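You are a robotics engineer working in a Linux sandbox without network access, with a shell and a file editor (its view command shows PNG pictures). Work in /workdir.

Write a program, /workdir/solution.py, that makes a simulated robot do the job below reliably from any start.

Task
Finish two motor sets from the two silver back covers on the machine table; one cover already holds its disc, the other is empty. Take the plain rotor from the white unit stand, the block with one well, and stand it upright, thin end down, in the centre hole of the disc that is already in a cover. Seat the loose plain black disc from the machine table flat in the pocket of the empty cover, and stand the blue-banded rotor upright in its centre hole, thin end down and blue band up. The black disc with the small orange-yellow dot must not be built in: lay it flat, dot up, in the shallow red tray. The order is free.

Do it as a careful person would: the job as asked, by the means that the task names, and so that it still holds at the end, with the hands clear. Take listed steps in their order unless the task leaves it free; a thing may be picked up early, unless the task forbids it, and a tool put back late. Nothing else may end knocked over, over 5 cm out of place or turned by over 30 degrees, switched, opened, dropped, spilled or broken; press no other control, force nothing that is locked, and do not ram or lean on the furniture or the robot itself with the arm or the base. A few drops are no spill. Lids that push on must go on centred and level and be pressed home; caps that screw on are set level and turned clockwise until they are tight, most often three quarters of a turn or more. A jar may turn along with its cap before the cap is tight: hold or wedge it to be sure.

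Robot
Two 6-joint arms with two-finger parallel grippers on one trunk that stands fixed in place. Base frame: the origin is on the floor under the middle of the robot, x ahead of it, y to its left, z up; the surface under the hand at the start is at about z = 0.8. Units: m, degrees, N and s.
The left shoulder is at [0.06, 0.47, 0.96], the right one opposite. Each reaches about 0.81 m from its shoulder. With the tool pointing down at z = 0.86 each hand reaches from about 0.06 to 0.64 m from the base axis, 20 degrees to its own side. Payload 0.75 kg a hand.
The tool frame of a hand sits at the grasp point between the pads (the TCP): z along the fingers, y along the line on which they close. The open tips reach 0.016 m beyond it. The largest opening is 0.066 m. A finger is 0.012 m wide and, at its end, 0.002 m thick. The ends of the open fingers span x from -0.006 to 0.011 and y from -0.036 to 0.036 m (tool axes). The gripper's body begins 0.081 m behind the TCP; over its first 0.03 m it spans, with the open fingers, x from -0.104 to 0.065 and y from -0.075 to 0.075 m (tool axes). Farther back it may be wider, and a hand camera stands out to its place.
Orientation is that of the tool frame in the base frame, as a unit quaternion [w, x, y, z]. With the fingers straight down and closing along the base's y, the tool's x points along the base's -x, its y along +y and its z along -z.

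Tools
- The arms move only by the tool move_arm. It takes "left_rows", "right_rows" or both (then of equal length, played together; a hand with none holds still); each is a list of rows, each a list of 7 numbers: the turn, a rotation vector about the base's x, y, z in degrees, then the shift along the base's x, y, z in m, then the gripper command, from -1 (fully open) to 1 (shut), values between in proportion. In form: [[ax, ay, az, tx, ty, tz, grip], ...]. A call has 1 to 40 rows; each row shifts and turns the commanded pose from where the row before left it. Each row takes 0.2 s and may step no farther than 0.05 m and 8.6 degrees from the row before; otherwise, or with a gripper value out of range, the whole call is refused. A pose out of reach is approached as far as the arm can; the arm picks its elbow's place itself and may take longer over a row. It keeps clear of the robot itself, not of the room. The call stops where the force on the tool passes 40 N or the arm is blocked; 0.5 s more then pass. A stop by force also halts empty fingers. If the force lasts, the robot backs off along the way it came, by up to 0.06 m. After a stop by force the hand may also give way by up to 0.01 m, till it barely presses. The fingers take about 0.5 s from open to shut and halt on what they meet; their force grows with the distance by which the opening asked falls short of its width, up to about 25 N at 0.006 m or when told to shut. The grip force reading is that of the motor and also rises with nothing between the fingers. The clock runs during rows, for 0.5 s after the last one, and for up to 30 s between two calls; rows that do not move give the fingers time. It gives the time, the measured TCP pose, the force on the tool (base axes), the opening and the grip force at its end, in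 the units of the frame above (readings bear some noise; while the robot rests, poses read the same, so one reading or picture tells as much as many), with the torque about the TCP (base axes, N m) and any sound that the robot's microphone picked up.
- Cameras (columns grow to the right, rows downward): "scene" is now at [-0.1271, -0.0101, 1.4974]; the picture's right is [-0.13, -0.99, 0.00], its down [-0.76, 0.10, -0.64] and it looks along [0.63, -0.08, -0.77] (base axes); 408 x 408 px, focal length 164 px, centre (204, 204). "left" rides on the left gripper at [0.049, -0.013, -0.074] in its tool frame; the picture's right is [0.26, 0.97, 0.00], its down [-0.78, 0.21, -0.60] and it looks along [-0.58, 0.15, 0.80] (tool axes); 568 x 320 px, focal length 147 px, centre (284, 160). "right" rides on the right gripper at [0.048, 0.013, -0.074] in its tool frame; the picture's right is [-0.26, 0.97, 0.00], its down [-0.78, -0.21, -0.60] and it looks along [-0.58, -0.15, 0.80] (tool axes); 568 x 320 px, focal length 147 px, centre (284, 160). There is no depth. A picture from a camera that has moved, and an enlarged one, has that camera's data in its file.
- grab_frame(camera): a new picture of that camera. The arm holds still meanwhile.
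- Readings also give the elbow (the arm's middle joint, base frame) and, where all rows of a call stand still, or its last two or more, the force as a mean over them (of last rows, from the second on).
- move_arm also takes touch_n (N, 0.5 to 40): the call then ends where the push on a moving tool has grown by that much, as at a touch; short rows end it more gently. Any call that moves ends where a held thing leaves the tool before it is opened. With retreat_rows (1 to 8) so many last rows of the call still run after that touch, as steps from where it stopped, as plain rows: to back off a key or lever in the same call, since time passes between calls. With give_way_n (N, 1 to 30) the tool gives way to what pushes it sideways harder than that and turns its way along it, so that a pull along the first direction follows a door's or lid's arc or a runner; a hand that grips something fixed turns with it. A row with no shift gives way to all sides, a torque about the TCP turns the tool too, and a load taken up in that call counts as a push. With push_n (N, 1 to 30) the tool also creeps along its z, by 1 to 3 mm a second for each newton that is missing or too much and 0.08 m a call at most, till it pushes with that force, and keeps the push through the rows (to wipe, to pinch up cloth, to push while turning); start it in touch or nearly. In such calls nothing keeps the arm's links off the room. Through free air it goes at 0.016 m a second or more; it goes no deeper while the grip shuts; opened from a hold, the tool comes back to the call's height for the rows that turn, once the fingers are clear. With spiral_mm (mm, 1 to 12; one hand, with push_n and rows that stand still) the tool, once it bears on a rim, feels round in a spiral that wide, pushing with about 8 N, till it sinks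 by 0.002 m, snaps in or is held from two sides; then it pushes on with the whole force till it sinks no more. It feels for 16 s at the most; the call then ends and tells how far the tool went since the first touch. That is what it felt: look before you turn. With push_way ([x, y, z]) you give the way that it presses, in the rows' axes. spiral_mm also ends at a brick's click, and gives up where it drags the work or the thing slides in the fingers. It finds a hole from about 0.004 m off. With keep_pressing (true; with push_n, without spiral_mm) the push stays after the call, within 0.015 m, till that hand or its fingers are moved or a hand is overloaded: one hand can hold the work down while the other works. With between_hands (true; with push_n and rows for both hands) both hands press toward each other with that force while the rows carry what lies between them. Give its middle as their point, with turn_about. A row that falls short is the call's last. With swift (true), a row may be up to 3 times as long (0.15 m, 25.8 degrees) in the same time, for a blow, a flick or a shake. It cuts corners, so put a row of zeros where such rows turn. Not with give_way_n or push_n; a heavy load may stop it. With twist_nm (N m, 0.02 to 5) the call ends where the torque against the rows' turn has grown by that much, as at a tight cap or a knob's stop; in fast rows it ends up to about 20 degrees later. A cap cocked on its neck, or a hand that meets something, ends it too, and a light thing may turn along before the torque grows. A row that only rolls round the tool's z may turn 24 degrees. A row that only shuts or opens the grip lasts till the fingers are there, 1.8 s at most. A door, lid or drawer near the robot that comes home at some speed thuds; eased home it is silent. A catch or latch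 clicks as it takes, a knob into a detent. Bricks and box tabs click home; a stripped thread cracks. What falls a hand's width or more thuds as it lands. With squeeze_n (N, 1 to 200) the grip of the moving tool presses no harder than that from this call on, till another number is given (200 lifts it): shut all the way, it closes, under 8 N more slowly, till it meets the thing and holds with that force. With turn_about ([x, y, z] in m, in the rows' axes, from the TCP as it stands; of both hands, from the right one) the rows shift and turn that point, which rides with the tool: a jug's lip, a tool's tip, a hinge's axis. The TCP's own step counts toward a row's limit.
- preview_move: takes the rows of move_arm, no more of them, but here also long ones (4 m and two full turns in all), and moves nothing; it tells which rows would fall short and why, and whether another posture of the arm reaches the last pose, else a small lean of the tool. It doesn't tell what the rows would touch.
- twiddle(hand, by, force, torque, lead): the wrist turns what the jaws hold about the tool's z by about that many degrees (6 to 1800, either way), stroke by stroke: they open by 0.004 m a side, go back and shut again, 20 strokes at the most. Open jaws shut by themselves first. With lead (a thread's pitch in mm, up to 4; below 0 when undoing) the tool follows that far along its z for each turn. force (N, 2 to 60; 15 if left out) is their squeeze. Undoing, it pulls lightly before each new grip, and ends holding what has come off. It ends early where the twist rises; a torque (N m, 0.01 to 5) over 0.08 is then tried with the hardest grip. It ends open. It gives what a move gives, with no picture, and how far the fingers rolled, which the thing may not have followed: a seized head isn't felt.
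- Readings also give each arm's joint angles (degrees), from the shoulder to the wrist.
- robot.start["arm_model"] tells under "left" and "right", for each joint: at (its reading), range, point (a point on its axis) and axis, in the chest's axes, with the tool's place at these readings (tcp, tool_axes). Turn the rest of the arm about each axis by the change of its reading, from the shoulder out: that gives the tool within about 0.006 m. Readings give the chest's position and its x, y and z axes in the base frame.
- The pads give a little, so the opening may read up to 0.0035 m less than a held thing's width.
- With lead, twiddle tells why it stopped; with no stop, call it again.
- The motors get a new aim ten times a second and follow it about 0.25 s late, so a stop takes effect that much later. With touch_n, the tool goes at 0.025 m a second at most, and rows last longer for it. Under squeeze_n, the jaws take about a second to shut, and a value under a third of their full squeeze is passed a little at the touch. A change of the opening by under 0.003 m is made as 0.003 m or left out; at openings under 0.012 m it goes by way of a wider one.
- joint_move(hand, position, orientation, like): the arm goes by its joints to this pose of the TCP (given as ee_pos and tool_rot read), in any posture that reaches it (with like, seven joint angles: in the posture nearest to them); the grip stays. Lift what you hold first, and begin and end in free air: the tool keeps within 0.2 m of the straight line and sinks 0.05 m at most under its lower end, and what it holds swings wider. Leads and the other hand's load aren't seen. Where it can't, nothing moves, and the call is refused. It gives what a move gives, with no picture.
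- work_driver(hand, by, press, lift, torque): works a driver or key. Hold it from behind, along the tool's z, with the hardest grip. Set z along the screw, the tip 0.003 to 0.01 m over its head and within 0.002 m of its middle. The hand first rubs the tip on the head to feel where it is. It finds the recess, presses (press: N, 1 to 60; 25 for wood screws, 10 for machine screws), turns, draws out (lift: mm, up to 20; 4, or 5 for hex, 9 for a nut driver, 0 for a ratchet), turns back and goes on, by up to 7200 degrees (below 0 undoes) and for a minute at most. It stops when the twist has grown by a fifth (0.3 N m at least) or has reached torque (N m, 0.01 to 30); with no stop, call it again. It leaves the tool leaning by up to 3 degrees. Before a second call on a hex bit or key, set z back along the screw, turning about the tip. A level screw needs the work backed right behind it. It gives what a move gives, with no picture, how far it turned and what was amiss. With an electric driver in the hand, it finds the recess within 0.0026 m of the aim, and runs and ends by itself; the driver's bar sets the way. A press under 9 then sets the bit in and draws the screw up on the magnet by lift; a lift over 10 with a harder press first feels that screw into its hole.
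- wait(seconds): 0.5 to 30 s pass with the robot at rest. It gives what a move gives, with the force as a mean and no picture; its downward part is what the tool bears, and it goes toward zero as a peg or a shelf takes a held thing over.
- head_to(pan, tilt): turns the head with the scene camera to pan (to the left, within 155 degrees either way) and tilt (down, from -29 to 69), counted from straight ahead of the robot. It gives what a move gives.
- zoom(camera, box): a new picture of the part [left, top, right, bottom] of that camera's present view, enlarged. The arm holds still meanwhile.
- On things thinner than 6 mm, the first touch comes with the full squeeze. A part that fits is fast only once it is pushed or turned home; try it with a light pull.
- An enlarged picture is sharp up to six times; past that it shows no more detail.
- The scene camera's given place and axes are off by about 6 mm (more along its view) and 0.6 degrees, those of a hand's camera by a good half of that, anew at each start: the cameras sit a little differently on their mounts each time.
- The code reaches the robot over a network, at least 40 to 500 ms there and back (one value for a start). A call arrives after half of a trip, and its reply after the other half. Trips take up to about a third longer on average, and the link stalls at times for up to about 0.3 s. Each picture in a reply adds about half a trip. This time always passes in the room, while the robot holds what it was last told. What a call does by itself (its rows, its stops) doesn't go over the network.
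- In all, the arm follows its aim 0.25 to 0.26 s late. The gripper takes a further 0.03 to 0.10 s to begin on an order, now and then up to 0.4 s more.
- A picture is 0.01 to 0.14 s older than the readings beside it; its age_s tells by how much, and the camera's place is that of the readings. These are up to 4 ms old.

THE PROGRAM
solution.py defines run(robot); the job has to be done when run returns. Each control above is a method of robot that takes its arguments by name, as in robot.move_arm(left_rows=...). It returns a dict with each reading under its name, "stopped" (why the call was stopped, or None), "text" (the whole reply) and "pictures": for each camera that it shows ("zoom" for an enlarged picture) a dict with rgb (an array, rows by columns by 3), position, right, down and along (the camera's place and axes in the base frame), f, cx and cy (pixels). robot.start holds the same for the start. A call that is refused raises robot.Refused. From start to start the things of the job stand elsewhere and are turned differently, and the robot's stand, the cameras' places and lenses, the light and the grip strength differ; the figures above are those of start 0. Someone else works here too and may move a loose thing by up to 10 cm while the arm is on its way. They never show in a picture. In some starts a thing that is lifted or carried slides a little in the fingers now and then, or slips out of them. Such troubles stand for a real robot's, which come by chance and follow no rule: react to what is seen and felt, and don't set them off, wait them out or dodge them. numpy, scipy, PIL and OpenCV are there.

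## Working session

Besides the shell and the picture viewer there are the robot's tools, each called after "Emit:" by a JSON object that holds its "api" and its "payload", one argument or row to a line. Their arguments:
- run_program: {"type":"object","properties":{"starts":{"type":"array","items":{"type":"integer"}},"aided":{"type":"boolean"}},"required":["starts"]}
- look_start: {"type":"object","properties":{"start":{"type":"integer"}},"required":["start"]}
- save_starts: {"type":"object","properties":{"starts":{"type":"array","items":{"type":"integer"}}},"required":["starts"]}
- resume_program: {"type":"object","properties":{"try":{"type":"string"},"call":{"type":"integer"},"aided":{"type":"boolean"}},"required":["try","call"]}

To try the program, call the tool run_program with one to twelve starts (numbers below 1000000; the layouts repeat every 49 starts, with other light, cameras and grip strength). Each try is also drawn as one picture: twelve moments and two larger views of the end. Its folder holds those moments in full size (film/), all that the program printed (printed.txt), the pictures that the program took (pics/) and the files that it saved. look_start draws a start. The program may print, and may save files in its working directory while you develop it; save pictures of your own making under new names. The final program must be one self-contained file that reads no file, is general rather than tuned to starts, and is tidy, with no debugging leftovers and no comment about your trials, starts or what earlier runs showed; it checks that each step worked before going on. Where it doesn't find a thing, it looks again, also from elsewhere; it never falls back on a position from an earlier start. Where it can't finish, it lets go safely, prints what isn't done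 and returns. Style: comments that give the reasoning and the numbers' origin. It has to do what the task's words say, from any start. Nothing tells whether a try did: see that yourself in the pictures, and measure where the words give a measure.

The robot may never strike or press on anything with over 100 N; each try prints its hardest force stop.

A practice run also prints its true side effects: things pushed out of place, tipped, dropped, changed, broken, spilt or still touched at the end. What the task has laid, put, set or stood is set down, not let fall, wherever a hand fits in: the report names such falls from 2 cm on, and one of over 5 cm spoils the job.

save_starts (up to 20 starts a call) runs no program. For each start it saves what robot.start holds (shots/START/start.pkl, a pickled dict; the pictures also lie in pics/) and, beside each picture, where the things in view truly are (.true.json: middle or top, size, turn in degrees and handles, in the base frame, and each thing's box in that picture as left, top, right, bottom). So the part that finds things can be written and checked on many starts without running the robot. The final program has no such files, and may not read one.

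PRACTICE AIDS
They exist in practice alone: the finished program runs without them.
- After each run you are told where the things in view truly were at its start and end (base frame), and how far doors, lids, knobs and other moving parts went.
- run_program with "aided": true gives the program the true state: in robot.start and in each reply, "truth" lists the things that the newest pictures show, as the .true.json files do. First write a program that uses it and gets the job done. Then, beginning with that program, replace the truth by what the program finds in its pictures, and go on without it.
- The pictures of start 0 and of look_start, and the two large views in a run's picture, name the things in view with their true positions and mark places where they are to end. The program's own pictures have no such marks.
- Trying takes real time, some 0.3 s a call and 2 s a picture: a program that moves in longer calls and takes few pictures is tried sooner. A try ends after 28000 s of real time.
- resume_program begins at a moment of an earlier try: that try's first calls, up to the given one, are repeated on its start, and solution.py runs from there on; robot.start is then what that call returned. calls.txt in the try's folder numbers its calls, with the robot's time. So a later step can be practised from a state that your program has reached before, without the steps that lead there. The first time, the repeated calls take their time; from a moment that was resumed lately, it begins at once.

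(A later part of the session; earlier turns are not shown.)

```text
truly, at the end (base frame, m): rotor middle [0.415, 0.229, 0.88], turned 179.0 degrees; inertia disc bore top [0.415, 0.229, 0.798], turned -102.0 degrees; inertia disc middle [0.473, -0.067, 0.817], turned 117.0 degrees; back cover pocket top [0.472, -0.067, 0.813], turned -20.0 degrees; blue banded rotor middle [0.473, -0.067, 0.88], turned 82.0 degrees; inertia disc bore top [0.473, -0.067, 0.798], turned -60.0 degrees; test disc middle [0.689, -0.236, 0.81], turned 17.0 degrees; red reject tray top [0.712, -0.23, 0.803], turned 16.0 degrees; bench scale tare button middle [0.324, -0.505, 0.819], slid to -0.0 (shut 0.0, open 0.002); bench scale middle [0.41, -0.45, 0.809], turned -90.0 degrees; gauge measure button middle [0.345, -0.668, 0.842], slid to -0.0 (shut 0.0, open 0.004); inertia disc middle [0.415, 0.229, 0.817], turned -90.0 degrees; back cover middle [0.415, 0.23, 0.812], turned -90.0 degrees; gauge probe middle [0.4, -0.744, 0.955], slid to -0.0 (shut 0.0, open 0.06); arbor press ram middle [0.66, -0.45, 1.123], slid to 0.0 (shut 0.0, open 0.039); press power switch middle [0.576, 0.25, 0.844], turned to 90.0 degrees (shut 0.0, open 90.0)
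truly, parts that move: top drawer slides from 0 (shut) to 340 (open) mm: 0 at the start, 0 to 0 on the way, 0 at the end; bench scale tare button slides from 0 (shut) to 2 (open) mm: -0 at the start, -0 to -0 on the way, -0 at the end; arbor press ram slides from 0 (shut) to 39 (open) mm: 0 at the start, 0 to 0 on the way, 0 at the end; gauge measure button slides from 0 (shut) to 4 (open) mm: -0 at the start, -0 to -0 on the way, -0 at the end; gauge probe slides from 0 (shut) to 60 (open) mm: -0 at the start, -0 to -0 on the way, -0 at the end; arbor press lever turns from 0 (shut) to 90 (open) degrees: -0 at the start, -0 to -0 on the way, -0 at the end; gauge air valve turns from 0 (shut) to 90 (open) degrees: 0 at the start, 0 to 0 on the way, 0 at the end; press power switch turns from 0 (shut) to 90 (open) degrees: 90 at the start, 90 to 90 on the way, 90 at the end
the right arm stopped: stopped in row 10 (right hand): the held thing left the tool; the commanded pose is now the measured one
the dotted disc is not in the fingers, which read 0 mm

start 125: the program ran to its end; ended at 341 s after 194 calls; force stops 0; side effects: none; picture: runs/050_start125/film.png
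truly, at the start (base frame, m): rotor middle [0.477, 0.065, 0.912], turned -90.0 degrees; inertia disc bore top [0.415, 0.23, 0.798], turned -102.0 degrees; inertia disc middle [0.332, -0.169, 0.804], turned 161.0 degrees; back cover pocket top [0.45, -0.138, 0.813], turned -58.0 degrees; blue banded rotor middle [0.455, -0.252, 0.82], turned -90.0 degrees; inertia disc bore top [0.332, -0.169, 0.785], turned -16.0 degrees; test disc middle [0.361, 0.048, 0.806], turned -136.0 degrees; red reject tray top [0.61, -0.21, 0.803], turned -90.0 degrees; back cover middle [0.45, -0.138, 0.812], turned -56.0 degrees; bench scale middle [0.41, -0.45, 0.809], turned -90.0 degrees; arbor press ram middle [0.66, -0.45, 1.123], slid to 0.0 (shut 0.0, open 0.039); bench scale tare button middle [0.324, -0.505, 0.819], slid to -0.0 (shut 0.0, open 0.002); red reject tray middle [0.61, -0.21, 0.815], turned -90.0 degrees; top drawer middle [0.436, 0.626, 0.637], slid to 0.0 (shut 0.0, open 0.34); arbor press lever middle [0.666, -0.495, 1.228], turned to -0.0 degrees (shut 0.0, open 90.0); white unit stand middle [0.477, 0.065, 0.834], turned -90.0 degrees
truly, at the end (base frame, m): rotor middle [0.416, 0.229, 0.88], turned 173.0 degrees; inertia disc bore top [0.415, 0.229, 0.798], turned -102.0 degrees; inertia disc middle [0.45, -0.137, 0.817], turned 147.0 degrees; back cover pocket top [0.45, -0.137, 0.813], turned -58.0 degrees; blue banded rotor middle [0.451, -0.137, 0.88], turned 84.0 degrees; inertia disc bore top [0.45, -0.137, 0.798], turned -30.0 degrees; test disc middle [0.606, -0.211, 0.81], turned -152.0 degrees; red reject tray top [0.61, -0.21, 0.803], turned -90.0 degrees; bench scale tare button middle [0.324, -0.505, 0.819], slid to -0.0 (shut 0.0, open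 0.002); bench scale middle [0.41, -0.45, 0.809], turned -90.0 degrees; gauge measure button middle [0.345, -0.668, 0.842], slid to -0.0 (shut 0.0, open 0.004); inertia disc middle [0.415, 0.229, 0.817], turned -90.0 degrees; back cover middle [0.415, 0.229, 0.812], turned -90.0 degrees; gauge probe middle [0.4, -0.744, 0.955], slid to -0.0 (shut 0.0, open 0.06); arbor press ram middle [0.66, -0.45, 1.123], slid to 0.0 (shut 0.0, open 0.039); arbor press lever middle [0.666, -0.495, 1.228], turned to -0.0 degrees (shut 0.0, open 90.0)
truly, parts that move: arbor press ram slides from 0 (shut) to 39 (open) mm: 0 at the start, 0 to 0 on the way, 0 at the end; bench scale tare button slides from 0 (shut) to 2 (open) mm: -0 at the start, -0 to -0 on the way, -0 at the end; top drawer slides from 0 (shut) to 340 (open) mm: 0 at the start, 0 to 0 on the way, 0 at the end; arbor press lever turns from 0 (shut) to 90 (open) degrees: -0 at the start, -0 to -0 on the way, -0 at the end; gauge measure button slides from 0 (shut) to 4 (open) mm: -0 at the start, -0 to -0 on the way, -0 at the end; gauge probe slides from 0 (shut) to 60 (open) mm: -0 at the start, -0 to -0 on the way, -0 at the end; index button slides from 0 (shut) to 4 (open) mm: -0 at the start, -0 to -0 on the way, -0 at the end; back button slides from 0 (shut) to 4 (open) mm: -0 at the start, -0 to -0 on the way, -0 at the end
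the right arm stopped: stopped in row 11 (right hand): the held thing left the tool; the commanded pose is now the measured one
the dotted disc is not in the fingers, which read 0 mm

start 126: the program ran to its end; ended at 319 s after 188 calls; force stops 0; side effects: none; picture: runs/050_start126/film.png
truly, at the start (base frame, m): rotor middle [0.527, 0.115, 0.912], turned -90.0 degrees; inertia disc bore top [0.465, 0.28, 0.798], turned -102.0 degrees; inertia disc middle [0.39, -0.111, 0.804], turned 40.0 degrees; back cover pocket top [0.489, -0.047, 0.813], turned -100.0 degrees; blue banded rotor middle [0.505, -0.202, 0.82], turned -90.0 degrees; inertia disc bore top [0.39, -0.111, 0.785], turned -137.0 degrees; test disc middle [0.412, 0.151, 0.806], turned -179.0 degrees; red reject tray top [0.719, -0.176, 0.803], turned -65.0 degrees; back cover middle [0.489, -0.047, 0.812], turned -98.0 degrees; bench scale middle [0.46, -0.4, 0.809], turned -90.0 degrees; bench scale tare button middle [0.374, -0.455, 0.819], slid to -0.0 (shut 0.0, open 0.002); white unit stand middle [0.527, 0.115, 0.834], turned -90.0 degrees; red reject tray middle [0.719, -0.176, 0.815], turned -65.0 degrees; arbor press ram middle [0.71, -0.4, 1.123], slid to 0.0 (shut 0.0, open 0.039); green rack middle [0.645, 0.06, 0.811], turned -90.0 degrees; top drawer middle [0.486, 0.676, 0.637], slid to 0.0 (shut 0.0, open 0.34)
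truly, at the end (base frame, m): rotor middle [0.466, 0.279, 0.88], turned 175.0 degrees; inertia disc bore top [0.465, 0.28, 0.798], turned -102.0 degrees; inertia disc middle [0.489, -0.047, 0.817], turned 39.0 degrees; back cover pocket top [0.489, -0.047, 0.813], turned -99.0 degrees; blue banded rotor middle [0.49, -0.047, 0.88], turned 57.0 degrees; inertia disc bore top [0.489, -0.047, 0.798], turned -138.0 degrees; test disc middle [0.699, -0.186, 0.81], turned 127.0 degrees; red reject tray top [0.719, -0.176, 0.803], turned -65.0 degrees; bench scale tare button middle [0.374, -0.455, 0.819], slid to -0.0 (shut 0.0, open 0.002); bench scale middle [0.46, -0.4, 0.809], turned -90.0 degrees; gauge measure button middle [0.395, -0.618, 0.842], slid to -0.0 (shut 0.0, open 0.004); gauge probe middle [0.45, -0.694, 0.955], slid to -0.0 (shut 0.0, open 0.06); inertia disc middle [0.465, 0.28, 0.817], turned -90.0 degrees; back cover middle [0.465, 0.28, 0.812], turned -90.0 degrees; press power switch middle [0.626, 0.3, 0.844], turned to 90.0 degrees (shut 0.0, open 90.0); arbor press ram middle [0.71, -0.4, 1.123], slid to 0.0 (shut 0.0, open 0.039)
truly, parts that move: bench scale tare button slides from 0 (shut) to 2 (open) mm: -0 at the start, -0 to -0 on the way, -0 at the end; arbor press ram slides from 0 (shut) to 39 (open) mm: 0 at the start, 0 to 0 on the way, 0 at the end; top drawer slides from 0 (shut) to 340 (open) mm: 0 at the start, 0 to 0 on the way, 0 at the end; gauge measure button slides from 0 (shut) to 4 (open) mm: -0 at the start, -0 to -0 on the way, -0 at the end; gauge probe slides from 0 (shut) to 60 (open) mm: -0 at the start, -0 to -0 on the way, -0 at the end; gauge air valve turns from 0 (shut) to 90 (open) degrees: 0 at the start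, 0 to 0 on the way, 0 at the end; arbor press lever turns from 0 (shut) to 90 (open) degrees: -0 at the start, -0 to -0 on the way, -0 at the end; press power switch turns from 0 (shut) to 90 (open) degrees: 90 at the start, 90 to 90 on the way, 90 at the end

start 127: the program ran to its end; ended at 250 s after 163 calls; force stops 0; side effects: none; picture: runs/050_start127/film.png
truly, at the start (base frame, m): rotor middle [0.477, 0.015, 0.912], turned -90.0 degrees; inertia disc bore top [0.415, 0.18, 0.798], turned -102.0 degrees; inertia disc middle [0.331, -0.178, 0.804], turned 62.0 degrees; back cover pocket top [0.454, -0.147, 0.813], turned 66.0 degrees; blue banded rotor middle [0.455, -0.302, 0.82], turned -90.0 degrees; inertia disc bore top [0.331, -0.178, 0.785], turned -115.0 degrees; test disc middle [0.31, -0.069, 0.806], turned -56.0 degrees; red reject tray top [0.643, -0.284, 0.803], turned 87.0 degrees; bench scale middle [0.41, -0.5, 0.809], turned -90.0 degrees; arbor press ram middle [0.66, -0.5, 1.123], slid to 0.0 (shut 0.0, open 0.039); top drawer middle [0.436, 0.576, 0.637], slid to 0.0 (shut 0.0, open 0.34); back button middle [0.572, 0.35, 0.839], slid to -0.0 (shut 0.0, open 0.004); bench scale tare button middle [0.324, -0.555, 0.819], slid to -0.0 (shut 0.0, open 0.002); back cover middle [0.454, -0.147, 0.812], turned 68.0 degrees; arbor press lever middle [0.666, -0.545, 1.228], turned to -0.0 degrees (shut 0.0, open 90.0); press button middle [0.572, 0.3, 0.839], slid to -0.0 (shut 0.0, open 0.004)
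truly, at the end (base frame, m): rotor middle [0.415, 0.179, 0.88], turned -170.0 degrees; inertia disc bore top [0.414, 0.18, 0.798], turned -102.0 degrees; inertia disc middle [0.456, -0.147, 0.817], turned 61.0 degrees; back cover pocket top [0.456, -0.148, 0.813], turned 66.0 degrees; blue banded rotor middle [0.456, -0.147, 0.88], turned 83.0 degrees; inertia disc bore top [0.456, -0.147, 0.798], turned -116.0 degrees; test disc middle [0.643, -0.286, 0.81], turned -100.0 degrees; red reject tray top [0.643, -0.284, 0.803], turned 87.0 degrees; bench scale tare button middle [0.324, -0.555, 0.819], slid to -0.0 (shut 0.0, open 0.002); bench scale middle [0.41, -0.5, 0.809], turned -90.0 degrees; gauge measure button middle [0.345, -0.718, 0.842], slid to -0.0 (shut 0.0, open 0.004); arbor press ram middle [0.66, -0.5, 1.123], slid to 0.0 (shut 0.0, open 0.039); inertia disc middle [0.414, 0.18, 0.817], turned -90.0 degrees; back cover middle [0.414, 0.18, 0.812], turned -90.0 degrees; gauge probe middle [0.4, -0.794, 0.955], slid to -0.0 (shut 0.0, open 0.06); back cover middle [0.456, -0.148, 0.812], turned 68.0 degrees
truly, parts that move: arbor press ram slides from 0 (shut) to 39 (open) mm: 0 at the start, 0 to 0 on the way, 0 at the end; top drawer slides from 0 (shut) to 340 (open) mm: 0 at the start, 0 to 0 on the way, 0 at the end; back button slides from 0 (shut) to 4 (open) mm: -0 at the start, -0 to -0 on the way, -0 at the end; bench scale tare button slides from 0 (shut) to 2 (open) mm: -0 at the start, -0 to -0 on the way, -0 at the end; arbor press lever turns from 0 (shut) to 90 (open) degrees: -0 at the start, -0 to -0 on the way, -0 at the end; press button slides from 0 (shut) to 4 (open) mm: -0 at the start, -0 to -0 on the way, -0 at the end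; gauge measure button slides from 0 (shut) to 4 (open) mm: -0 at the start, -0 to -0 on the way, -0 at the end; gauge probe slides from 0 (shut) to 60 (open) mm: -0 at the start, -0 to -0 on the way, -0 at the end

start 128: the program ran to its end; ended at 253 s after 159 calls; force stops 0; side effects: none; picture: runs/050_start128/film.png
truly, at the start (base frame, m): rotor middle [0.477, 0.065, 0.912], turned -90.0 degrees; inertia disc bore top [0.415, 0.23, 0.798], turned -102.0 degrees; inertia disc middle [0.335, -0.147, 0.804], turned 109.0 degrees; back cover pocket top [0.453, -0.146, 0.813], turned 76.0 degrees; blue banded rotor middle [0.455, -0.252, 0.82], turned -90.0 degrees; inertia disc bore top [0.335, -0.147, 0.785], turned -68.0 degrees; test disc middle [0.441, -0.047, 0.806], turned 12.0 degrees; red reject tray top [0.689, -0.28, 0.803], turned -161.0 degrees; back cover middle [0.453, -0.146, 0.812], turned 78.0 degrees; top drawer middle [0.436, 0.626, 0.637], slid to 0.0 (shut 0.0, open 0.34); bench scale middle [0.41, -0.45, 0.809], turned -90.0 degrees; white unit stand middle [0.477, 0.065, 0.834], turned -90.0 degrees; bench scale tare button middle [0.324, -0.505, 0.819], slid to -0.0 (shut 0.0, open 0.002); counter reset button middle [0.572, 0.3, 0.839], slid to -0.0 (shut 0.0, open 0.004); arbor press ram middle [0.66, -0.45, 1.123], slid to 0.0 (shut 0.0, open 0.039)
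truly, at the end (base frame, m): rotor middle [0.416, 0.23, 0.88], turned -180.0 degrees; inertia disc bore top [0.415, 0.23, 0.798], turned -102.0 degrees; inertia disc middle [0.453, -0.147, 0.817], turned 93.0 degrees; back cover pocket top [0.454, -0.148, 0.813], turned 76.0 degrees; blue banded rotor middle [0.454, -0.147, 0.88], turned 83.0 degrees; inertia disc bore top [0.453, -0.147, 0.798], turned -84.0 degrees; test disc middle [0.667, -0.287, 0.81], turned -33.0 degrees; red reject tray top [0.689, -0.28, 0.803], turned -161.0 degrees; bench scale tare button middle [0.324, -0.505, 0.819], slid to -0.0 (shut 0.0, open 0.002); bench scale middle [0.41, -0.45, 0.809], turned -90.0 degrees; gauge measure button middle [0.345, -0.668, 0.842], slid to -0.0 (shut 0.0, open 0.004); inertia disc middle [0.415, 0.23, 0.817], turned -90.0 degrees; gauge probe middle [0.4, -0.744, 0.955], slid to -0.0 (shut 0.0, open 0.06); back cover middle [0.415, 0.23, 0.812], turned -90.0 degrees; arbor press ram middle [0.66, -0.45, 1.123], slid to 0.0 (shut 0.0, open 0.039); counter reset button middle [0.572, 0.3, 0.839], slid to -0.0 (shut 0.0, open 0.004)
truly, parts that move: top drawer slides from 0 (shut) to 340 (open) mm: 0 at the start, 0 to 0 on the way, 0 at the end; bench scale tare button slides from 0 (shut) to 2 (open) mm: -0 at the start, -0 to -0 on the way, -0 at the end; counter reset button slides from 0 (shut) to 4 (open) mm: -0 at the start, -0 to -0 on the way, -0 at the end; arbor press ram slides from 0 (shut) to 39 (open) mm: 0 at the start, 0 to 0 on the way, 0 at the end; gauge measure button slides from 0 (shut) to 4 (open) mm: -0 at the start, -0 to -0 on the way, -0 at the end; gauge probe slides from 0 (shut) to 60 (open) mm: -0 at the start, -0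 to -0 on the way, -0 at the end; arbor press lever turns from 0 (shut) to 90 (open) degrees: -0 at the start, -0 to -0 on the way, -0 at the end; index button slides from 0 (shut) to 4 (open) mm: -0 at the start, -0 to -0 on the way, -0 at the end

start 129: the program ran to its end; ended at 328 s after 158 calls; force stops 0; side effects: none; picture: runs/050_start129/film.png
truly, at the start (base frame, m): rotor middle [0.477, 0.065, 0.912], turned -90.0 degrees; inertia disc bore top [0.415, 0.23, 0.798], turned -102.0 degrees; inertia disc middle [0.33, -0.213, 0.804], turned 174.0 degrees; back cover pocket top [0.476, -0.158, 0.813], turned -90.0 degrees; blue banded rotor middle [0.455, -0.252, 0.82], turned -90.0 degrees; inertia disc bore top [0.33, -0.213, 0.785], turned -3.0 degrees; test disc middle [0.34, 0.119, 0.806], turned -151.0 degrees; red reject tray top [0.679, -0.245, 0.803], turned -116.0 degrees; back cover middle [0.476, -0.158, 0.812], turned -88.0 degrees; bench scale middle [0.41, -0.45, 0.809], turned -90.0 degrees; bench scale tare button middle [0.324, -0.505, 0.819], slid to -0.0 (shut 0.0, open 0.002); arbor press ram middle [0.66, -0.45, 1.123], slid to 0.0 (shut 0.0, open 0.039); top drawer middle [0.436, 0.626, 0.637], slid to 0.0 (shut 0.0, open 0.34); red reject tray middle [0.679, -0.245, 0.815], turned -116.0 degrees; white unit stand middle [0.477, 0.065, 0.834], turned -90.0 degrees; arbor press lever middle [0.666, -0.495, 1.228], turned to -0.0 degrees (shut 0.0, open 90.0)
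truly, at the end (base frame, m): rotor middle [0.415, 0.23, 0.88], turned 174.0 degrees; inertia disc bore top [0.415, 0.23, 0.798], turned -102.0 degrees; inertia disc middle [0.476, -0.157, 0.817], turned -157.0 degrees; back cover pocket top [0.476, -0.157, 0.813], turned -90.0 degrees; blue banded rotor middle [0.476, -0.156, 0.88], turned 82.0 degrees; inertia disc bore top [0.476, -0.157, 0.798], turned 26.0 degrees; test disc middle [0.675, -0.245, 0.81], turned 165.0 degrees; red reject tray top [0.679, -0.245, 0.803], turned -116.0 degrees; bench scale tare button middle [0.324, -0.505, 0.819], slid to -0.0 (shut 0.0, open 0.002); bench scale middle [0.41, -0.45, 0.809], turned -90.0 degrees; gauge measure button middle [0.345, -0.668, 0.842], slid to -0.0 (shut 0.0, open 0.004); inertia disc middle [0.415, 0.23, 0.817], turned -90.0 degrees; back cover middle [0.415, 0.23, 0.812], turned -90.0 degrees; gauge probe middle [0.4, -0.744, 0.955], slid to -0.0 (shut 0.0, open 0.06); arbor press ram middle [0.66, -0.45, 1.123], slid to 0.0 (shut 0.0, open 0.039); press power switch middle [0.576, 0.25, 0.844], turned to 90.0 degrees (shut 0.0, open 90.0)
truly, parts that move: bench scale tare button slides from 0 (shut) to 2 (open) mm: -0 at the start, -0 to -0 on the way, -0 at the end; arbor press ram slides from 0 (shut) to 39 (open) mm: 0 at the start, 0 to 0 on the way, 0 at the end; top drawer slides from 0 (shut) to 340 (open) mm: 0 at the start, 0 to 0 on the way, 0 at the end; arbor press lever turns from 0 (shut) to 90 (open) degrees: -0 at the start, -0 to -0 on the way, -0 at the end; gauge measure button slides from 0 (shut) to 4 (open) mm: -0 at the start, -0 to -0 on the way, -0 at the end; gauge probe slides from 0 (shut) to 60 (open) mm: -0 at the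 start, -0 to -0 on the way, -0 at the end; press power switch turns from 0 (shut) to 90 (open) degrees: 90 at the start, 90 to 90 on the way, 90 at the end; index button slides from 0 (shut) to 4 (open) mm: -0 at the start, -0 to -0 on the way, -0 at the end

start 130: the program ran to its end; ended at 334 s after 186 calls; force stops 0; side effects: none; picture: runs/050_start130/film.png
truly, at the start (base frame, m): rotor middle [0.477, 0.065, 0.912], turned -90.0 degrees; inertia disc bore top [0.415, 0.23, 0.798], turned -102.0 degrees; inertia disc middle [0.326, -0.228, 0.804], turned -167.0 degrees; back cover pocket top [0.437, -0.078, 0.813], turned 81.0 degrees; blue banded rotor middle [0.455, -0.253, 0.82], turned -90.0 degrees; inertia disc bore top [0.326, -0.228, 0.785], turned 16.0 degrees; test disc middle [0.306, 0.088, 0.806], turned 53.0 degrees; red reject tray top [0.637, -0.264, 0.803], turned -174.0 degrees; back cover middle [0.437, -0.078, 0.812], turned 83.0 degrees; top drawer middle [0.436, 0.626, 0.637], slid to 0.0 (shut 0.0, open 0.34); bench scale middle [0.41, -0.45, 0.809], turned -90.0 degrees; arbor press ram middle [0.66, -0.45, 1.123], slid to 0.0 (shut 0.0, open 0.039); bench scale tare button middle [0.324, -0.505, 0.819], slid to -0.0 (shut 0.0, open 0.002); press button middle [0.572, 0.35, 0.839], slid to -0.0 (shut 0.0, open 0.004); arbor press lever middle [0.666, -0.495, 1.228], turned to -0.0 degrees (shut 0.0, open 90.0); red reject tray middle [0.637, -0.264, 0.815], turned -174.0 degrees
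truly, at the end (base frame, m): rotor middle [0.417, 0.229, 0.88], turned 177.0 degrees; inertia disc bore top [0.417, 0.23, 0.798], turned -102.0 degrees; inertia disc middle [0.439, -0.077, 0.817], turned -108.0 degrees; back cover pocket top [0.438, -0.077, 0.813], turned 81.0 degrees; blue banded rotor middle [0.439, -0.076, 0.88], turned 71.0 degrees; inertia disc bore top [0.439, -0.077, 0.798], turned 75.0 degrees; test disc middle [0.634, -0.266, 0.81], turned 9.0 degrees; red reject tray top [0.637, -0.264, 0.803], turned -174.0 degrees; bench scale tare button middle [0.324, -0.505, 0.819], slid to -0.0 (shut 0.0, open 0.002); bench scale middle [0.41, -0.45, 0.809], turned -90.0 degrees; gauge measure button middle [0.345, -0.668, 0.842], slid to -0.0 (shut 0.0, open 0.004); inertia disc middle [0.417, 0.23, 0.817], turned -90.0 degrees; gauge probe middle [0.4, -0.744, 0.955], slid to -0.0 (shut 0.0, open 0.06); back cover middle [0.416, 0.23, 0.812], turned -90.0 degrees; arbor press ram middle [0.66, -0.45, 1.123], slid to 0.0 (shut 0.0, open 0.039); arbor press lever middle [0.666, -0.495, 1.228], turned to -0.0 degrees (shut 0.0, open 90.0)
truly, parts that move: top drawer slides from 0 (shut) to 340 (open) mm: 0 at the start, 0 to 0 on the way, 0 at the end; arbor press ram slides from 0 (shut) to 39 (open) mm: 0 at the start, 0 to 0 on the way, 0 at the end; bench scale tare button slides from 0 (shut) to 2 (open) mm: -0 at the start, -0 to -0 on the way, -0 at the end; press button slides from 0 (shut) to 4 (open) mm: -0 at the start, -0 to -0 on the way, -0 at the end; arbor press lever turns from 0 (shut) to 90 (open) degrees: -0 at the start, -0 to -0 on the way, -0 at the end; gauge measure button slides from 0 (shut) to 4 (open) mm: -0 at the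 start, -0 to -0 on the way, -0 at the end; gauge probe slides from 0 (shut) to 60 (open) mm: -0 at the start, -0 to -0 on the way, -0 at the end; index button slides from 0 (shut) to 4 (open) mm: -0 at the start, -0 to -0 on the way, -0 at the end
the right arm stopped: stopped in row 6 (right hand): the held thing left the tool; the commanded pose is now the measured one
the plain disc is not in the fingers, which read 0 mm

start 131: the program ran to its end; ended at 303 s after 169 calls; force stops 0; side effects: none; picture: runs/050_start131/film.png
truly, at the start (base frame, m): rotor middle [0.477, 0.065, 0.912], turned -90.0 degrees; inertia disc bore top [0.415, 0.23, 0.798], turned -102.0 degrees; inertia disc middle [0.372, -0.125, 0.804], turned 173.0 degrees; back cover pocket top [0.481, -0.069, 0.813], turned -93.0 degrees; blue banded rotor middle [0.455, -0.253, 0.82], turned -90.0 degrees; inertia disc bore top [0.372, -0.125, 0.785], turned -4.0 degrees; test disc middle [0.343, -0.03, 0.806], turned -41.0 degrees; red reject tray top [0.665, -0.219, 0.803], turned -115.0 degrees; back cover middle [0.481, -0.069, 0.812], turned -91.0 degrees; white unit stand middle [0.477, 0.065, 0.834], turned -90.0 degrees; bench scale middle [0.41, -0.45, 0.809], turned -90.0 degrees; top drawer middle [0.436, 0.626, 0.637], slid to 0.0 (shut 0.0, open 0.34); bench scale tare button middle [0.324, -0.505, 0.819], slid to -0.0 (shut 0.0, open 0.002); green rack middle [0.595, 0.01, 0.811], turned -90.0 degrees; red reject tray middle [0.665, -0.219, 0.815], turned -115.0 degrees
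truly, at the end (base frame, m): rotor middle [0.415, 0.229, 0.88], turned 170.0 degrees; inertia disc bore top [0.414, 0.229, 0.798], turned -102.0 degrees; inertia disc middle [0.482, -0.069, 0.817], turned 173.0 degrees; back cover pocket top [0.482, -0.069, 0.813], turned -92.0 degrees; blue banded rotor middle [0.483, -0.068, 0.88], turned 120.0 degrees; inertia disc bore top [0.482, -0.069, 0.798], turned -4.0 degrees; test disc middle [0.661, -0.22, 0.81], turned -120.0 degrees; red reject tray top [0.665, -0.219, 0.803], turned -115.0 degrees; bench scale tare button middle [0.324, -0.505, 0.819], slid to -0.0 (shut 0.0, open 0.002); bench scale middle [0.41, -0.45, 0.809], turned -90.0 degrees; gauge measure button middle [0.345, -0.668, 0.842], slid to -0.0 (shut 0.0, open 0.004); inertia disc middle [0.414, 0.229, 0.817], turned -90.0 degrees; gauge probe middle [0.4, -0.744, 0.955], slid to -0.0 (shut 0.0, open 0.06); back cover middle [0.414, 0.23, 0.812], turned -90.0 degrees; arbor press ram middle [0.66, -0.45, 1.123], slid to 0.0 (shut 0.0, open 0.039); press power switch middle [0.576, 0.25, 0.844], turned to 90.0 degrees (shut 0.0, open 90.0)
truly, parts that move: top drawer slides from 0 (shut) to 340 (open) mm: 0 at the start, 0 to 0 on the way, 0 at the end; bench scale tare button slides from 0 (shut) to 2 (open) mm: -0 at the start, -0 to -0 on the way, -0 at the end; gauge measure button slides from 0 (shut) to 4 (open) mm: -0 at the start, -0 to -0 on the way, -0 at the end; gauge probe slides from 0 (shut) to 60 (open) mm: -0 at the start, -0 to -0 on the way, -0 at the end; arbor press ram slides from 0 (shut) to 39 (open) mm: 0 at the start, 0 to 0 on the way, 0 at the end; arbor press lever turns from 0 (shut) to 90 (open) degrees: -0 at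 the start, -0 to -0 on the way, -0 at the end; gauge air valve turns from 0 (shut) to 90 (open) degrees: 0 at the start, 0 to 0 on the way, 0 at the end; press power switch turns from 0 (shut) to 90 (open) degrees: 90 at the start, 90 to 90 on the way, 90 at the end
the right camera does not show the blue-banded rotor where it should be

start 132: the program ran to its end; ended at 287 s after 162 calls; force stops 0; side effects: none; picture: runs/050_start132/film.png
truly, at the start (base frame, m): rotor middle [0.477, 0.115, 0.912], turned -90.0 degrees; inertia disc bore top [0.415, 0.28, 0.798], turned -102.0 degrees; inertia disc middle [0.298, -0.075, 0.804], turned 8.0 degrees; back cover pocket top [0.442, -0.028, 0.813], turned 153.0 degrees; blue banded rotor middle [0.455, -0.202, 0.82], turned -90.0 degrees; inertia disc bore top [0.298, -0.075, 0.785], turned -169.0 degrees; test disc middle [0.336, 0.149, 0.806], turned -34.0 degrees; red reject tray top [0.66, -0.22, 0.803], turned -6.0 degrees; back cover middle [0.442, -0.028, 0.812], turned 155.0 degrees; index button middle [0.572, 0.5, 0.839], slid to -0.0 (shut 0.0, open 0.004); top drawer middle [0.436, 0.676, 0.637], slid to 0.0 (shut 0.0, open 0.34); white unit stand middle [0.477, 0.115, 0.834], turned -90.0 degrees; bench scale middle [0.41, -0.4, 0.809], turned -90.0 degrees; bench scale tare button middle [0.324, -0.455, 0.819], slid to -0.0 (shut 0.0, open 0.002)
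truly, at the end (base frame, m): rotor middle [0.415, 0.279, 0.88], turned -108.0 degrees; inertia disc bore top [0.414, 0.28, 0.798], turned -103.0 degrees; inertia disc middle [0.441, -0.027, 0.817], turned -5.0 degrees; back cover pocket top [0.441, -0.028, 0.813], turned 155.0 degrees; blue banded rotor middle [0.441, -0.027, 0.88], turned 84.0 degrees; inertia disc bore top [0.441, -0.027, 0.798], turned 178.0 degrees; test disc middle [0.682, -0.201, 0.81], turned -75.0 degrees; red reject tray top [0.66, -0.22, 0.803], turned -6.0 degrees; bench scale tare button middle [0.324, -0.455, 0.819], slid to -0.0 (shut 0.0, open 0.002); bench scale middle [0.41, -0.4, 0.809], turned -90.0 degrees; gauge measure button middle [0.345, -0.618, 0.842], slid to -0.0 (shut 0.0, open 0.004); gauge probe middle [0.4, -0.694, 0.955], slid to -0.0 (shut 0.0, open 0.06); inertia disc middle [0.414, 0.28, 0.817], turned -91.0 degrees; back cover middle [0.414, 0.28, 0.812], turned -90.0 degrees; index button middle [0.572, 0.5, 0.839], slid to -0.0 (shut 0.0, open 0.004); arbor press ram middle [0.66, -0.4, 1.123], slid to 0.0 (shut 0.0, open 0.039)
truly, parts that move: index button slides from 0 (shut) to 4 (open) mm: -0 at the start, -0 to -0 on the way, -0 at the end; top drawer slides from 0 (shut) to 340 (open) mm: 0 at the start, 0 to 0 on the way, 0 at the end; bench scale tare button slides from 0 (shut) to 2 (open) mm: -0 at the start, -0 to -0 on the way, -0 at the end; gauge measure button slides from 0 (shut) to 4 (open) mm: -0 at the start, -0 to -0 on the way, -0 at the end; gauge probe slides from 0 (shut) to 60 (open) mm: -0 at the start, -0 to -0 on the way, -0 at the end; arbor press ram slides from 0 (shut) to 39 (open) mm: 0 at the start, 0 to 0 on the way,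 0 at the end; arbor press lever turns from 0 (shut) to 90 (open) degrees: -0 at the start, -0 to -0 on the way, -0 at the end; back button slides from 0 (shut) to 4 (open) mm: -0 at the start, -0 to -0 on the way, -0 at the end
```

```bash
cd /workdir/dev && ls && wc -l parts/*.py && cat build.sh && ls ../runs | tail -15
```

```text
__pycache__
base.py
build.sh
cal.py
e1.py
e2.py
e3.py
ed.py
fing.py
fing2.py
hooks.py
ins.sh
lg.sh
lib.py
m1.py
m2.py
m3.py
mkx.py
mont.py
off.py
p61.sh
p64.sh
pan
parts
parts_024
parts_026
parts_029
parts_031
parts_033
parts_039
parts_044
parts_047
plot.py
pnp.py
q61.py
show.py
sl.sh
st.sh
t10.py
t11.py
t12.py
t13.py
t14.py
t15.py
t16.py
t17.py
t18.py
t19.py
t20.py
t21.py
t22.py
t23.py
t24.py
t25.py
t26.py
t27.py
t28.py
t29.py
t30.py
t31.py
t32.py
t33.py
t34.py
t35.py
t36.py
t37.py
t38.py
t39.py
t40.py
t41.py
t42.py
t43.py
t44.py
t45.py
t46.py
t47.py
t48.py
t50.py
t51.py
t52.py
t53.py
t54.py
t55.py
t56.py
t6.py
t60.py
t61.py
t62.py
t63.py
t64.py
t65.py
t66.py
t7.py
t70.py
t71.py
t72.py
t73.py
t74.py
t8.py
t9.py
vis0.py
x_blind.py
x_drop.py
x_flip.py
x_fric.py
x_jam.py
x_lift.py
x_nohead.py
x_scatter.py
x_slide.py
x_straight.py
   199 parts/10_geometry.py
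   135 parts/20_pictures.py
   323 parts/30_shapes.py
   157 parts/40_belief.py
   257 parts/50_arm.py
   486 parts/60_world.py
   298 parts/70_plans.py
   436 parts/80_job.py
  2291 total
#!/bin/bash
cd /workdir/dev; if [ "$1" = final ]; then cat parts/*.py > ../solution.py; else cat parts/*.py hooks.py $1 > ../solution.py; fi; python3 -m py_compile ../solution.py
048_start5
049_start0
049_start5
050_start113
050_start122
050_start123
050_start124
050_start125
050_start126
050_start127
050_start128
050_start129
050_start130
050_start131
050_start132
```

```bash
cd /workdir/dev && cat parts/10_geometry.py parts/20_pictures.py
```

```text
"""Finish two motor sets: a disc and an upright rotor in each cover, the dotted disc in the tray.

A rotor's foot finds its hole only from 1.5 mm off, while the arms read wrong by millimetres and
degrees and have no usable force sense. So the job is done by sight:

* Each part has a model outline, which is fitted to the edges of enlarged pictures.
* One Kalman filter holds the parts' poses together with the errors of the arms and the cameras.
  What is held and where it is to go are seen in the same picture, so these errors cancel.
* Hand, grip and way are chosen by the room that they leave and by what the shoulder can lift.
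* Each step is checked. After any trouble the table is surveyed again and the job goes on from
  what is seen there. It ends when a last look from the head shows everything in place.

Lengths are in metres and angles in radians; a pose is a 4 x 4 matrix, and a twist is a shift
followed by a rotation vector.
"""

import collections
import contextlib
import functools
import itertools

import cv2
import numpy as np
from scipy.spatial.transform import Rotation

MM = 0.001
DEG = np.pi / 180
UP = np.array([0.0, 0.0, 1.0])
TABLE_Z = 0.8           # as the task gives it; the filter refines it


class Trouble(Exception):
    """A step did not come out as it should; the text says what was seen."""


# ---------------------------------------------------------------- geometry

def rot(vector):
    """Rotation matrix of a rotation vector."""
    return cv2.Rodrigues(np.asarray(vector, float))[0]


def rotvec(matrix):
    """Rotation vector of a rotation matrix (the direct form is exact for small turns)."""
    cos = (np.trace(matrix) - 1) / 2
    if cos < -0.9:
        return Rotation.from_matrix(matrix).as_rotvec()
    skew = (matrix - matrix.T)[[2, 0, 1], [1, 2, 0]] / 2
    sin = np.linalg.norm(skew)
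    return skew * (np.arctan2(sin, cos) / sin if sin > 1e-9 else 1.0)


def unit(v):
    return np.asarray(v, float) / np.linalg.norm(v, axis=-1, keepdims=True)


def frame(place=(0, 0, 0), axes=None):
    pose = np.eye(4)
    pose[:3, 3] = place
    if axes is not None:
        pose[:3, :3] = axes
    return pose


def inverse(pose):
    return frame(-pose[:3, :3].T @ pose[:3, 3], pose[:3, :3].T)


def apply(pose, points):
    return np.asarray(points) @ pose[:3, :3].T + pose[:3, 3]


def nudged(pose, twist):
    """The pose shifted by twist[:3] and turned about its own origin by twist[3:]."""
    return frame(pose[:3, 3] + twist[:3], rot(twist[3:]) @ pose[:3, :3])


def corrected(pose, twist):
    """The same for a twist in the pose's own axes."""
    return pose @ nudged(np.eye(4), twist)


def shifted(pose, shift):
    return frame(pose[:3, 3] + shift, pose[:3, :3])


def upright_at(pose):
    """A frame with the base's axes at the origin of a pose, in that pose's coordinates."""
    return frame(axes=pose[:3, :3].T)


def twist_between(start, end):
    return np.r_[end[:3, 3] - start[:3, 3], rotvec(end[:3, :3] @ start[:3, :3].T)]


def spreads(shift_mm, turn_degrees):
    """Spread of a twist: three shifts and three turns, each given once for all or singly."""
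    return np.r_[np.ones(3) * shift_mm * MM, np.ones(3) * turn_degrees * DEG]


def attitude(heading, lean):
    """Tool axes with the fingers leaning from straight down toward a heading, the jaws level.

    With a positive lean the hand's camera is on the low side and looks under what is held.
    """
    return rot(heading * UP) @ rot([0, -lean, 0]) @ np.diag([-1.0, 1.0, -1.0])


def bearing(v):
    return np.arctan2(v[1], v[0])


def angle_about(axis, start, end):
    """The turn about an axis that brings one direction nearest to another."""
    return np.arctan2(np.linalg.det([axis, start, end]), start @ end - (axis @ start) * (axis @ end))


def tilt_of(pose):
    return np.arccos(np.clip(pose[2, 2], -1, 1))


def circle(count):
    """Level unit vectors all round."""
    angles = np.arange(count) * 2 * np.pi / count
    return np.stack([np.cos(angles), np.sin(angles), 0 * angles], 1)


class Chain:
    """One arm's kinematics in the base frame, from the model that the robot reports."""

    JOINTS = [0, 1, 3, 4, 5, 6]     # the third of the seven readings is a fixed joint

    def __init__(self, start, side):
        model = start["arm_model"][side]
        chest = np.array(start["chest position"])
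        self.at = np.radians(model["at"])[self.JOINTS]
        self.points = np.array(model["point"])[self.JOINTS] + chest
        self.axes = unit(np.array(model["axis"])[self.JOINTS])
        left, _, right = np.linalg.svd(np.array(model["tool_axes"]).T)
        self.tool = frame(np.array(model["tcp"]) + chest, left @ right)
        self.shoulder = self.points[1]
        self.range = np.radians(model["range"])[self.JOINTS]
        # Plans keep off the joint stops, off the stretched elbow (straight at 11 degrees) and
        # off the straight wrist, where the robot's own solver would flip the forearm.
        self.roomy = self.range + np.array([4, -4]) * DEG
        self.roomy[2, 0] = 24 * DEG
        self.roomy[3] = -140 * DEG, 140 * DEG
        self.roomy[4, 0] = 16 * DEG

    def forward(self, joints):
        """Tool pose, and the place and direction of each joint's axis."""
        turn, shift = np.eye(3), np.zeros(3)
        points, axes = np.empty((6, 3)), np.empty((6, 3))
        for i in range(6):
            points[i], axes[i] = turn @ self.points[i] + shift, turn @ self.axes[i]
            turn = turn @ rot(self.axes[i] * (joints[i] - self.at[i]))
            shift = points[i] - turn @ self.points[i]
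        return frame(shift, turn) @ self.tool, points, axes

    def pose(self, joints):
        return self.forward(joints)[0]

    def jacobian(self, joints):
        pose, points, axes = self.forward(joints)
        return pose, np.vstack([np.cross(axes, pose[:3, 3] - points).T, axes.T])

    def torques(self, joints, load):
        """Gravity's torque on each joint (N m): of the arm itself, and of a load (kg) at the TCP.

        The masses of upper arm, forearm and hand are those usual for an arm of this build.
        """
        pose, points, axes = self.forward(joints)
        shoulder, elbow, wrist = points[[1, 2, 4]]
        places = np.array([0.26 * shoulder + 0.74 * elbow, 0.37 * elbow + 0.63 * wrist,
                           (wrist + pose[:3, 3]) / 2, pose[:3, 3]])
        per_kg = (np.cross(places[:, None] - points, -9.81 * UP) * axes).sum(2)
        per_kg[0, 2:] = per_kg[1, 3:] = 0
        return np.array([0.79, 0.74, 0.7]) @ per_kg[:3], load * per_kg[3]

    def solve(self, goal):
        """Joint angles for a tool pose, elbow up and wrist bent forward; None if out of reach.

        The wrist's three axes meet in a point, so each joint in turn has one thing to aim.
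        """
        shoulder, elbow, wrist = self.points[[1, 2, 4]]
        target = apply(goal @ inverse(self.tool), wrist) - shoulder
        upper, fore = np.linalg.norm([elbow - shoulder, wrist - elbow], axis=1)
        cos_bend = (target @ target - upper ** 2 - fore ** 2) / (2 * upper * fore)
        if abs(cos_bend) > 1:
            return None
        joints = self.at.copy()
        joints[2] += np.arccos(cos_bend) - angle_about(self.axes[2], elbow - shoulder, wrist - elbow)
        for i, column in ((0, None), (1, None), (3, 2), (4, 2), (5, 0)):
            pose, points, axes = self.forward(joints)
            now, wanted = (points[4] - shoulder, target) if i < 2 else (pose[:3, column], goal[:3, column])
            joints[i] += angle_about(axes[i], now, wanted)
        return (joints + np.pi) % (2 * np.pi) - np.pi


# ---------------------------------------------------------------- pictures

# What an edge of an outline looks like. The first three have a sign: the named quantity grows
# along the edge's normal. Polished steel mirrors its surroundings, so its edges have none.
BRIGHTER, BLUER, REDDER, ANY_EDGE = range(4)

# Colours in a View of the whole table, scaled so that the table is a neutral grey of about 150.
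COLOURS = {
    "black": lambda r, g, b: r + g + b < 3 * 65,
    "bright": lambda r, g, b: r + g + b > 3 * 100,
    "red": lambda r, g, b: r > 1.35 * g + 5,
    "blue": lambda r, g, b: (b > 1.35 * r + 12) & (b > 1.08 * g),
    "yellow": lambda r, g, b: (r > 1.3 * b + 25) & (g > b + 15),
}


def sample(image, pixels):
    """Bilinear samples at an (n, m, 2) array of pixels."""
    pixels = pixels.astype(np.float32)
    return cv2.remap(image, pixels[..., 0], pixels[..., 1], cv2.INTER_LINEAR)


class View:
    """A picture with its camera's data."""

    def __init__(self, picture):
        self.rgb, self.f = picture["rgb"], picture["f"]
        self.centre = np.array([picture["cx"], picture["cy"]]) - 0.5    # as an array index
        self.size = np.array(self.rgb.shape[1::-1])
        left, _, right = np.linalg.svd(np.stack([picture[k] for k in ("right", "down", "along")], 1))
        self.read_pose = frame(picture["position"], left @ right)
        # Scaled to a fixed level, so that thresholds hold in any light.
        self.level = 150 / max(np.percentile(self.rgb[::4, ::4].mean(2), 80), 60)
        self.tint = np.percentile(self.rgb[::4, ::4], 60, axis=(0, 1)) + 1.0
        self.hidden = np.zeros(self.rgb.shape[:2], np.uint8)    # where the fingers are
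        self._gradients, self._fields = {}, {}

    def project(self, points):
        return self.centre + self.f * points[..., :2] / np.maximum(points[..., 2:], 1e-3)

    def from_above(self, camera, low, high, pixel):
        """What a camera at the same place would show of the table between two corners if it
        looked straight down. There a thing keeps its size wherever it lies."""
        centre = np.array([camera[0, 3] - low[0], high[1] - camera[1, 3]]) / pixel
        xs, ys = np.meshgrid(np.arange(low[0] + pixel / 2, high[0], pixel), np.arange(high[1] - pixel / 2, low[1], -pixel))
        pixels = self.project(apply(inverse(camera), np.stack([xs, ys, 0 * xs + TABLE_Z], -1)))
        view = View(dict(rgb=sample(self.rgb, pixels), f=(camera[2, 3] - TABLE_Z) / pixel, cx=centre[0], cy=centre[1],
                         position=camera[:3, 3], right=[1, 0, 0], down=[0, -1, 0], along=-UP))
        view.level = self.level
        return view

    def pixel_rates(self, points, origin):
        """How the pixels of points move with a twist of their body about origin: (n, 2, 6)."""
        rates = np.zeros((len(points), 2, 3))
        rates[:, 0, 0] = rates[:, 1, 1] = 1
        rates[:, :, 2] = -points[:, :2] / points[:, 2:]
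        rates *= (self.f / points[:, 2])[:, None, None]
        return np.concatenate([rates, np.cross((points - origin)[:, None], rates)], 2)

    def shows(self, pixels, border=3):
        inside = ((pixels > border) & (pixels < self.size - 1 - border)).all(-1)
        u, v = np.clip(np.rint(pixels), 0, self.size - 1).astype(int).T
        return inside & (self.hidden[v, u] == 0)

    def share(self, colour, points):
        """What share of the points that show has this colour; none if hardly any show."""
        pixels = self.project(points)
        u, v = np.rint(pixels[self.shows(pixels)]).astype(int).T
        balanced = self.rgb[v, u] * self.level * self.tint.mean() / self.tint
        return COLOURS[colour](*balanced.T).mean() if len(u) > 5 else 0.0

    def gradients(self, blur):
        """Gradients (along u, along v) of brightness, blueness and redness."""
        if blur not in self._gradients:
            rgb = (self.rgb * self.level).astype(np.float32)
            red, green, blue = cv2.split(cv2.GaussianBlur(rgb, (0, 0), blur))
            layers = cv2.merge([(red + green + blue) / 3, blue - red, red - green])
            self._gradients[blur] = [cv2.Sobel(layers, cv2.CV_32F, *way, scale=blur / 8)
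                                     for way in ((1, 0), (0, 1))]
        return self._gradients[blur]

    def field(self, look, blur):
        """Edge directions as two layers, of length near 1 on clear edges and near 0 on grain."""
        if (look, blur) not in self._fields:
            du, dv = self.gradients(blur)
            if look == ANY_EDGE:    # the doubled angle takes the sign away
                size = (du ** 2 + dv ** 2).sum(2) + 3.0 ** 2
                layers = (du ** 2 - dv ** 2).sum(2) / size, 2 * (du * dv).sum(2) / size
            else:
                du, dv = du[..., look], dv[..., look]
                size = np.sqrt(du ** 2 + dv ** 2 + 5.0 ** 2)
                layers = du / size, dv / size
            self._fields[look, blur] = layers
        return self._fields[look, blur]

    def score_shifts(self, pixels, normals, looks, reach, blur, stride, shares=1.0):
        """How well an outline lies on edges (1: all of it) at each shift up to reach pixels."""
        steps = int(np.ceil(reach / stride))
        pad = steps * stride
        total = np.zeros((2 * steps + 1, 2 * steps + 1), np.float32)
        doubled = np.stack([normals[:, 0] ** 2 - normals[:, 1] ** 2, 2 * normals.prod(1)], 1)
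        weights = (np.where(looks == ANY_EDGE, doubled.T, normals.T) * shares).T.astype(np.float32)
        centres = np.rint(pixels).astype(int)
        first = np.maximum(0, -((centres - pad) // stride))     # clip the window to the picture
        last = np.minimum(2 * steps, (self.size - 1 - centres + pad) // stride) + 1
        low, high = centres - pad + first * stride, centres - pad + (last - 1) * stride + 1
        for look, weight, a, b, c, d in itertools.compress(zip(looks, weights, first, last, low, high),
                                                           (last > first).all(1)):
            for layer, factor in zip(self.field(look, blur), weight):
                total[a[1]:b[1], a[0]:b[0]] += factor * layer[c[1]:d[1]:stride, c[0]:d[0]:stride]
        offsets = np.arange(-pad, pad + 1, stride)
        return total / len(pixels), np.stack(np.meshgrid(offsets, offsets), -1)

    def find_edges(self, pixels, normals, looks, reach):
        """Distance along each normal to the best edge within reach, and whether there is one."""
        steps = np.arange(-reach, reach + 0.1, 0.5)
        line = pixels[:, None] + normals[:, None] * steps[:, None]
        du, dv = (sample(layers, line) for layers in self.gradients(1.0))
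        nu, nv = normals[:, 0, None, None], normals[:, 1, None, None]
        across, along = du * nu + dv * nv, du * nv - dv * nu
        rows, layer, signless = np.arange(len(pixels)), np.minimum(looks, 2), looks == ANY_EDGE
        across, along = (np.where(signless[:, None], np.linalg.norm(g, axis=2), g[rows, :, layer])
                         for g in (across, along))
        middle = across[:, 1:-1]
        peak = ((middle >= across[:, :-2]) & (middle >= across[:, 2:]) & (middle > 3.5)
                & (np.abs(along[:, 1:-1]) < 0.4 * middle + 1))
        # Reflections inside steel are often stronger than its outline, so strength counts
        # little there and nearness decides.
        merit = np.where(signless[:, None], np.minimum(middle, 10), np.minimum(middle, 30))
        best = (peak * merit / (1 + (steps[1:-1] / reach) ** 2)).argmax(1)
        a, b, c = (across[rows, best + k] for k in range(3))
        fraction = np.clip((a - c) / np.minimum(2 * (a - 2 * b + c), -1e-6), -0.5, 0.5)
        return steps[best + 1] + 0.5 * fraction, peak[rows, best]
```

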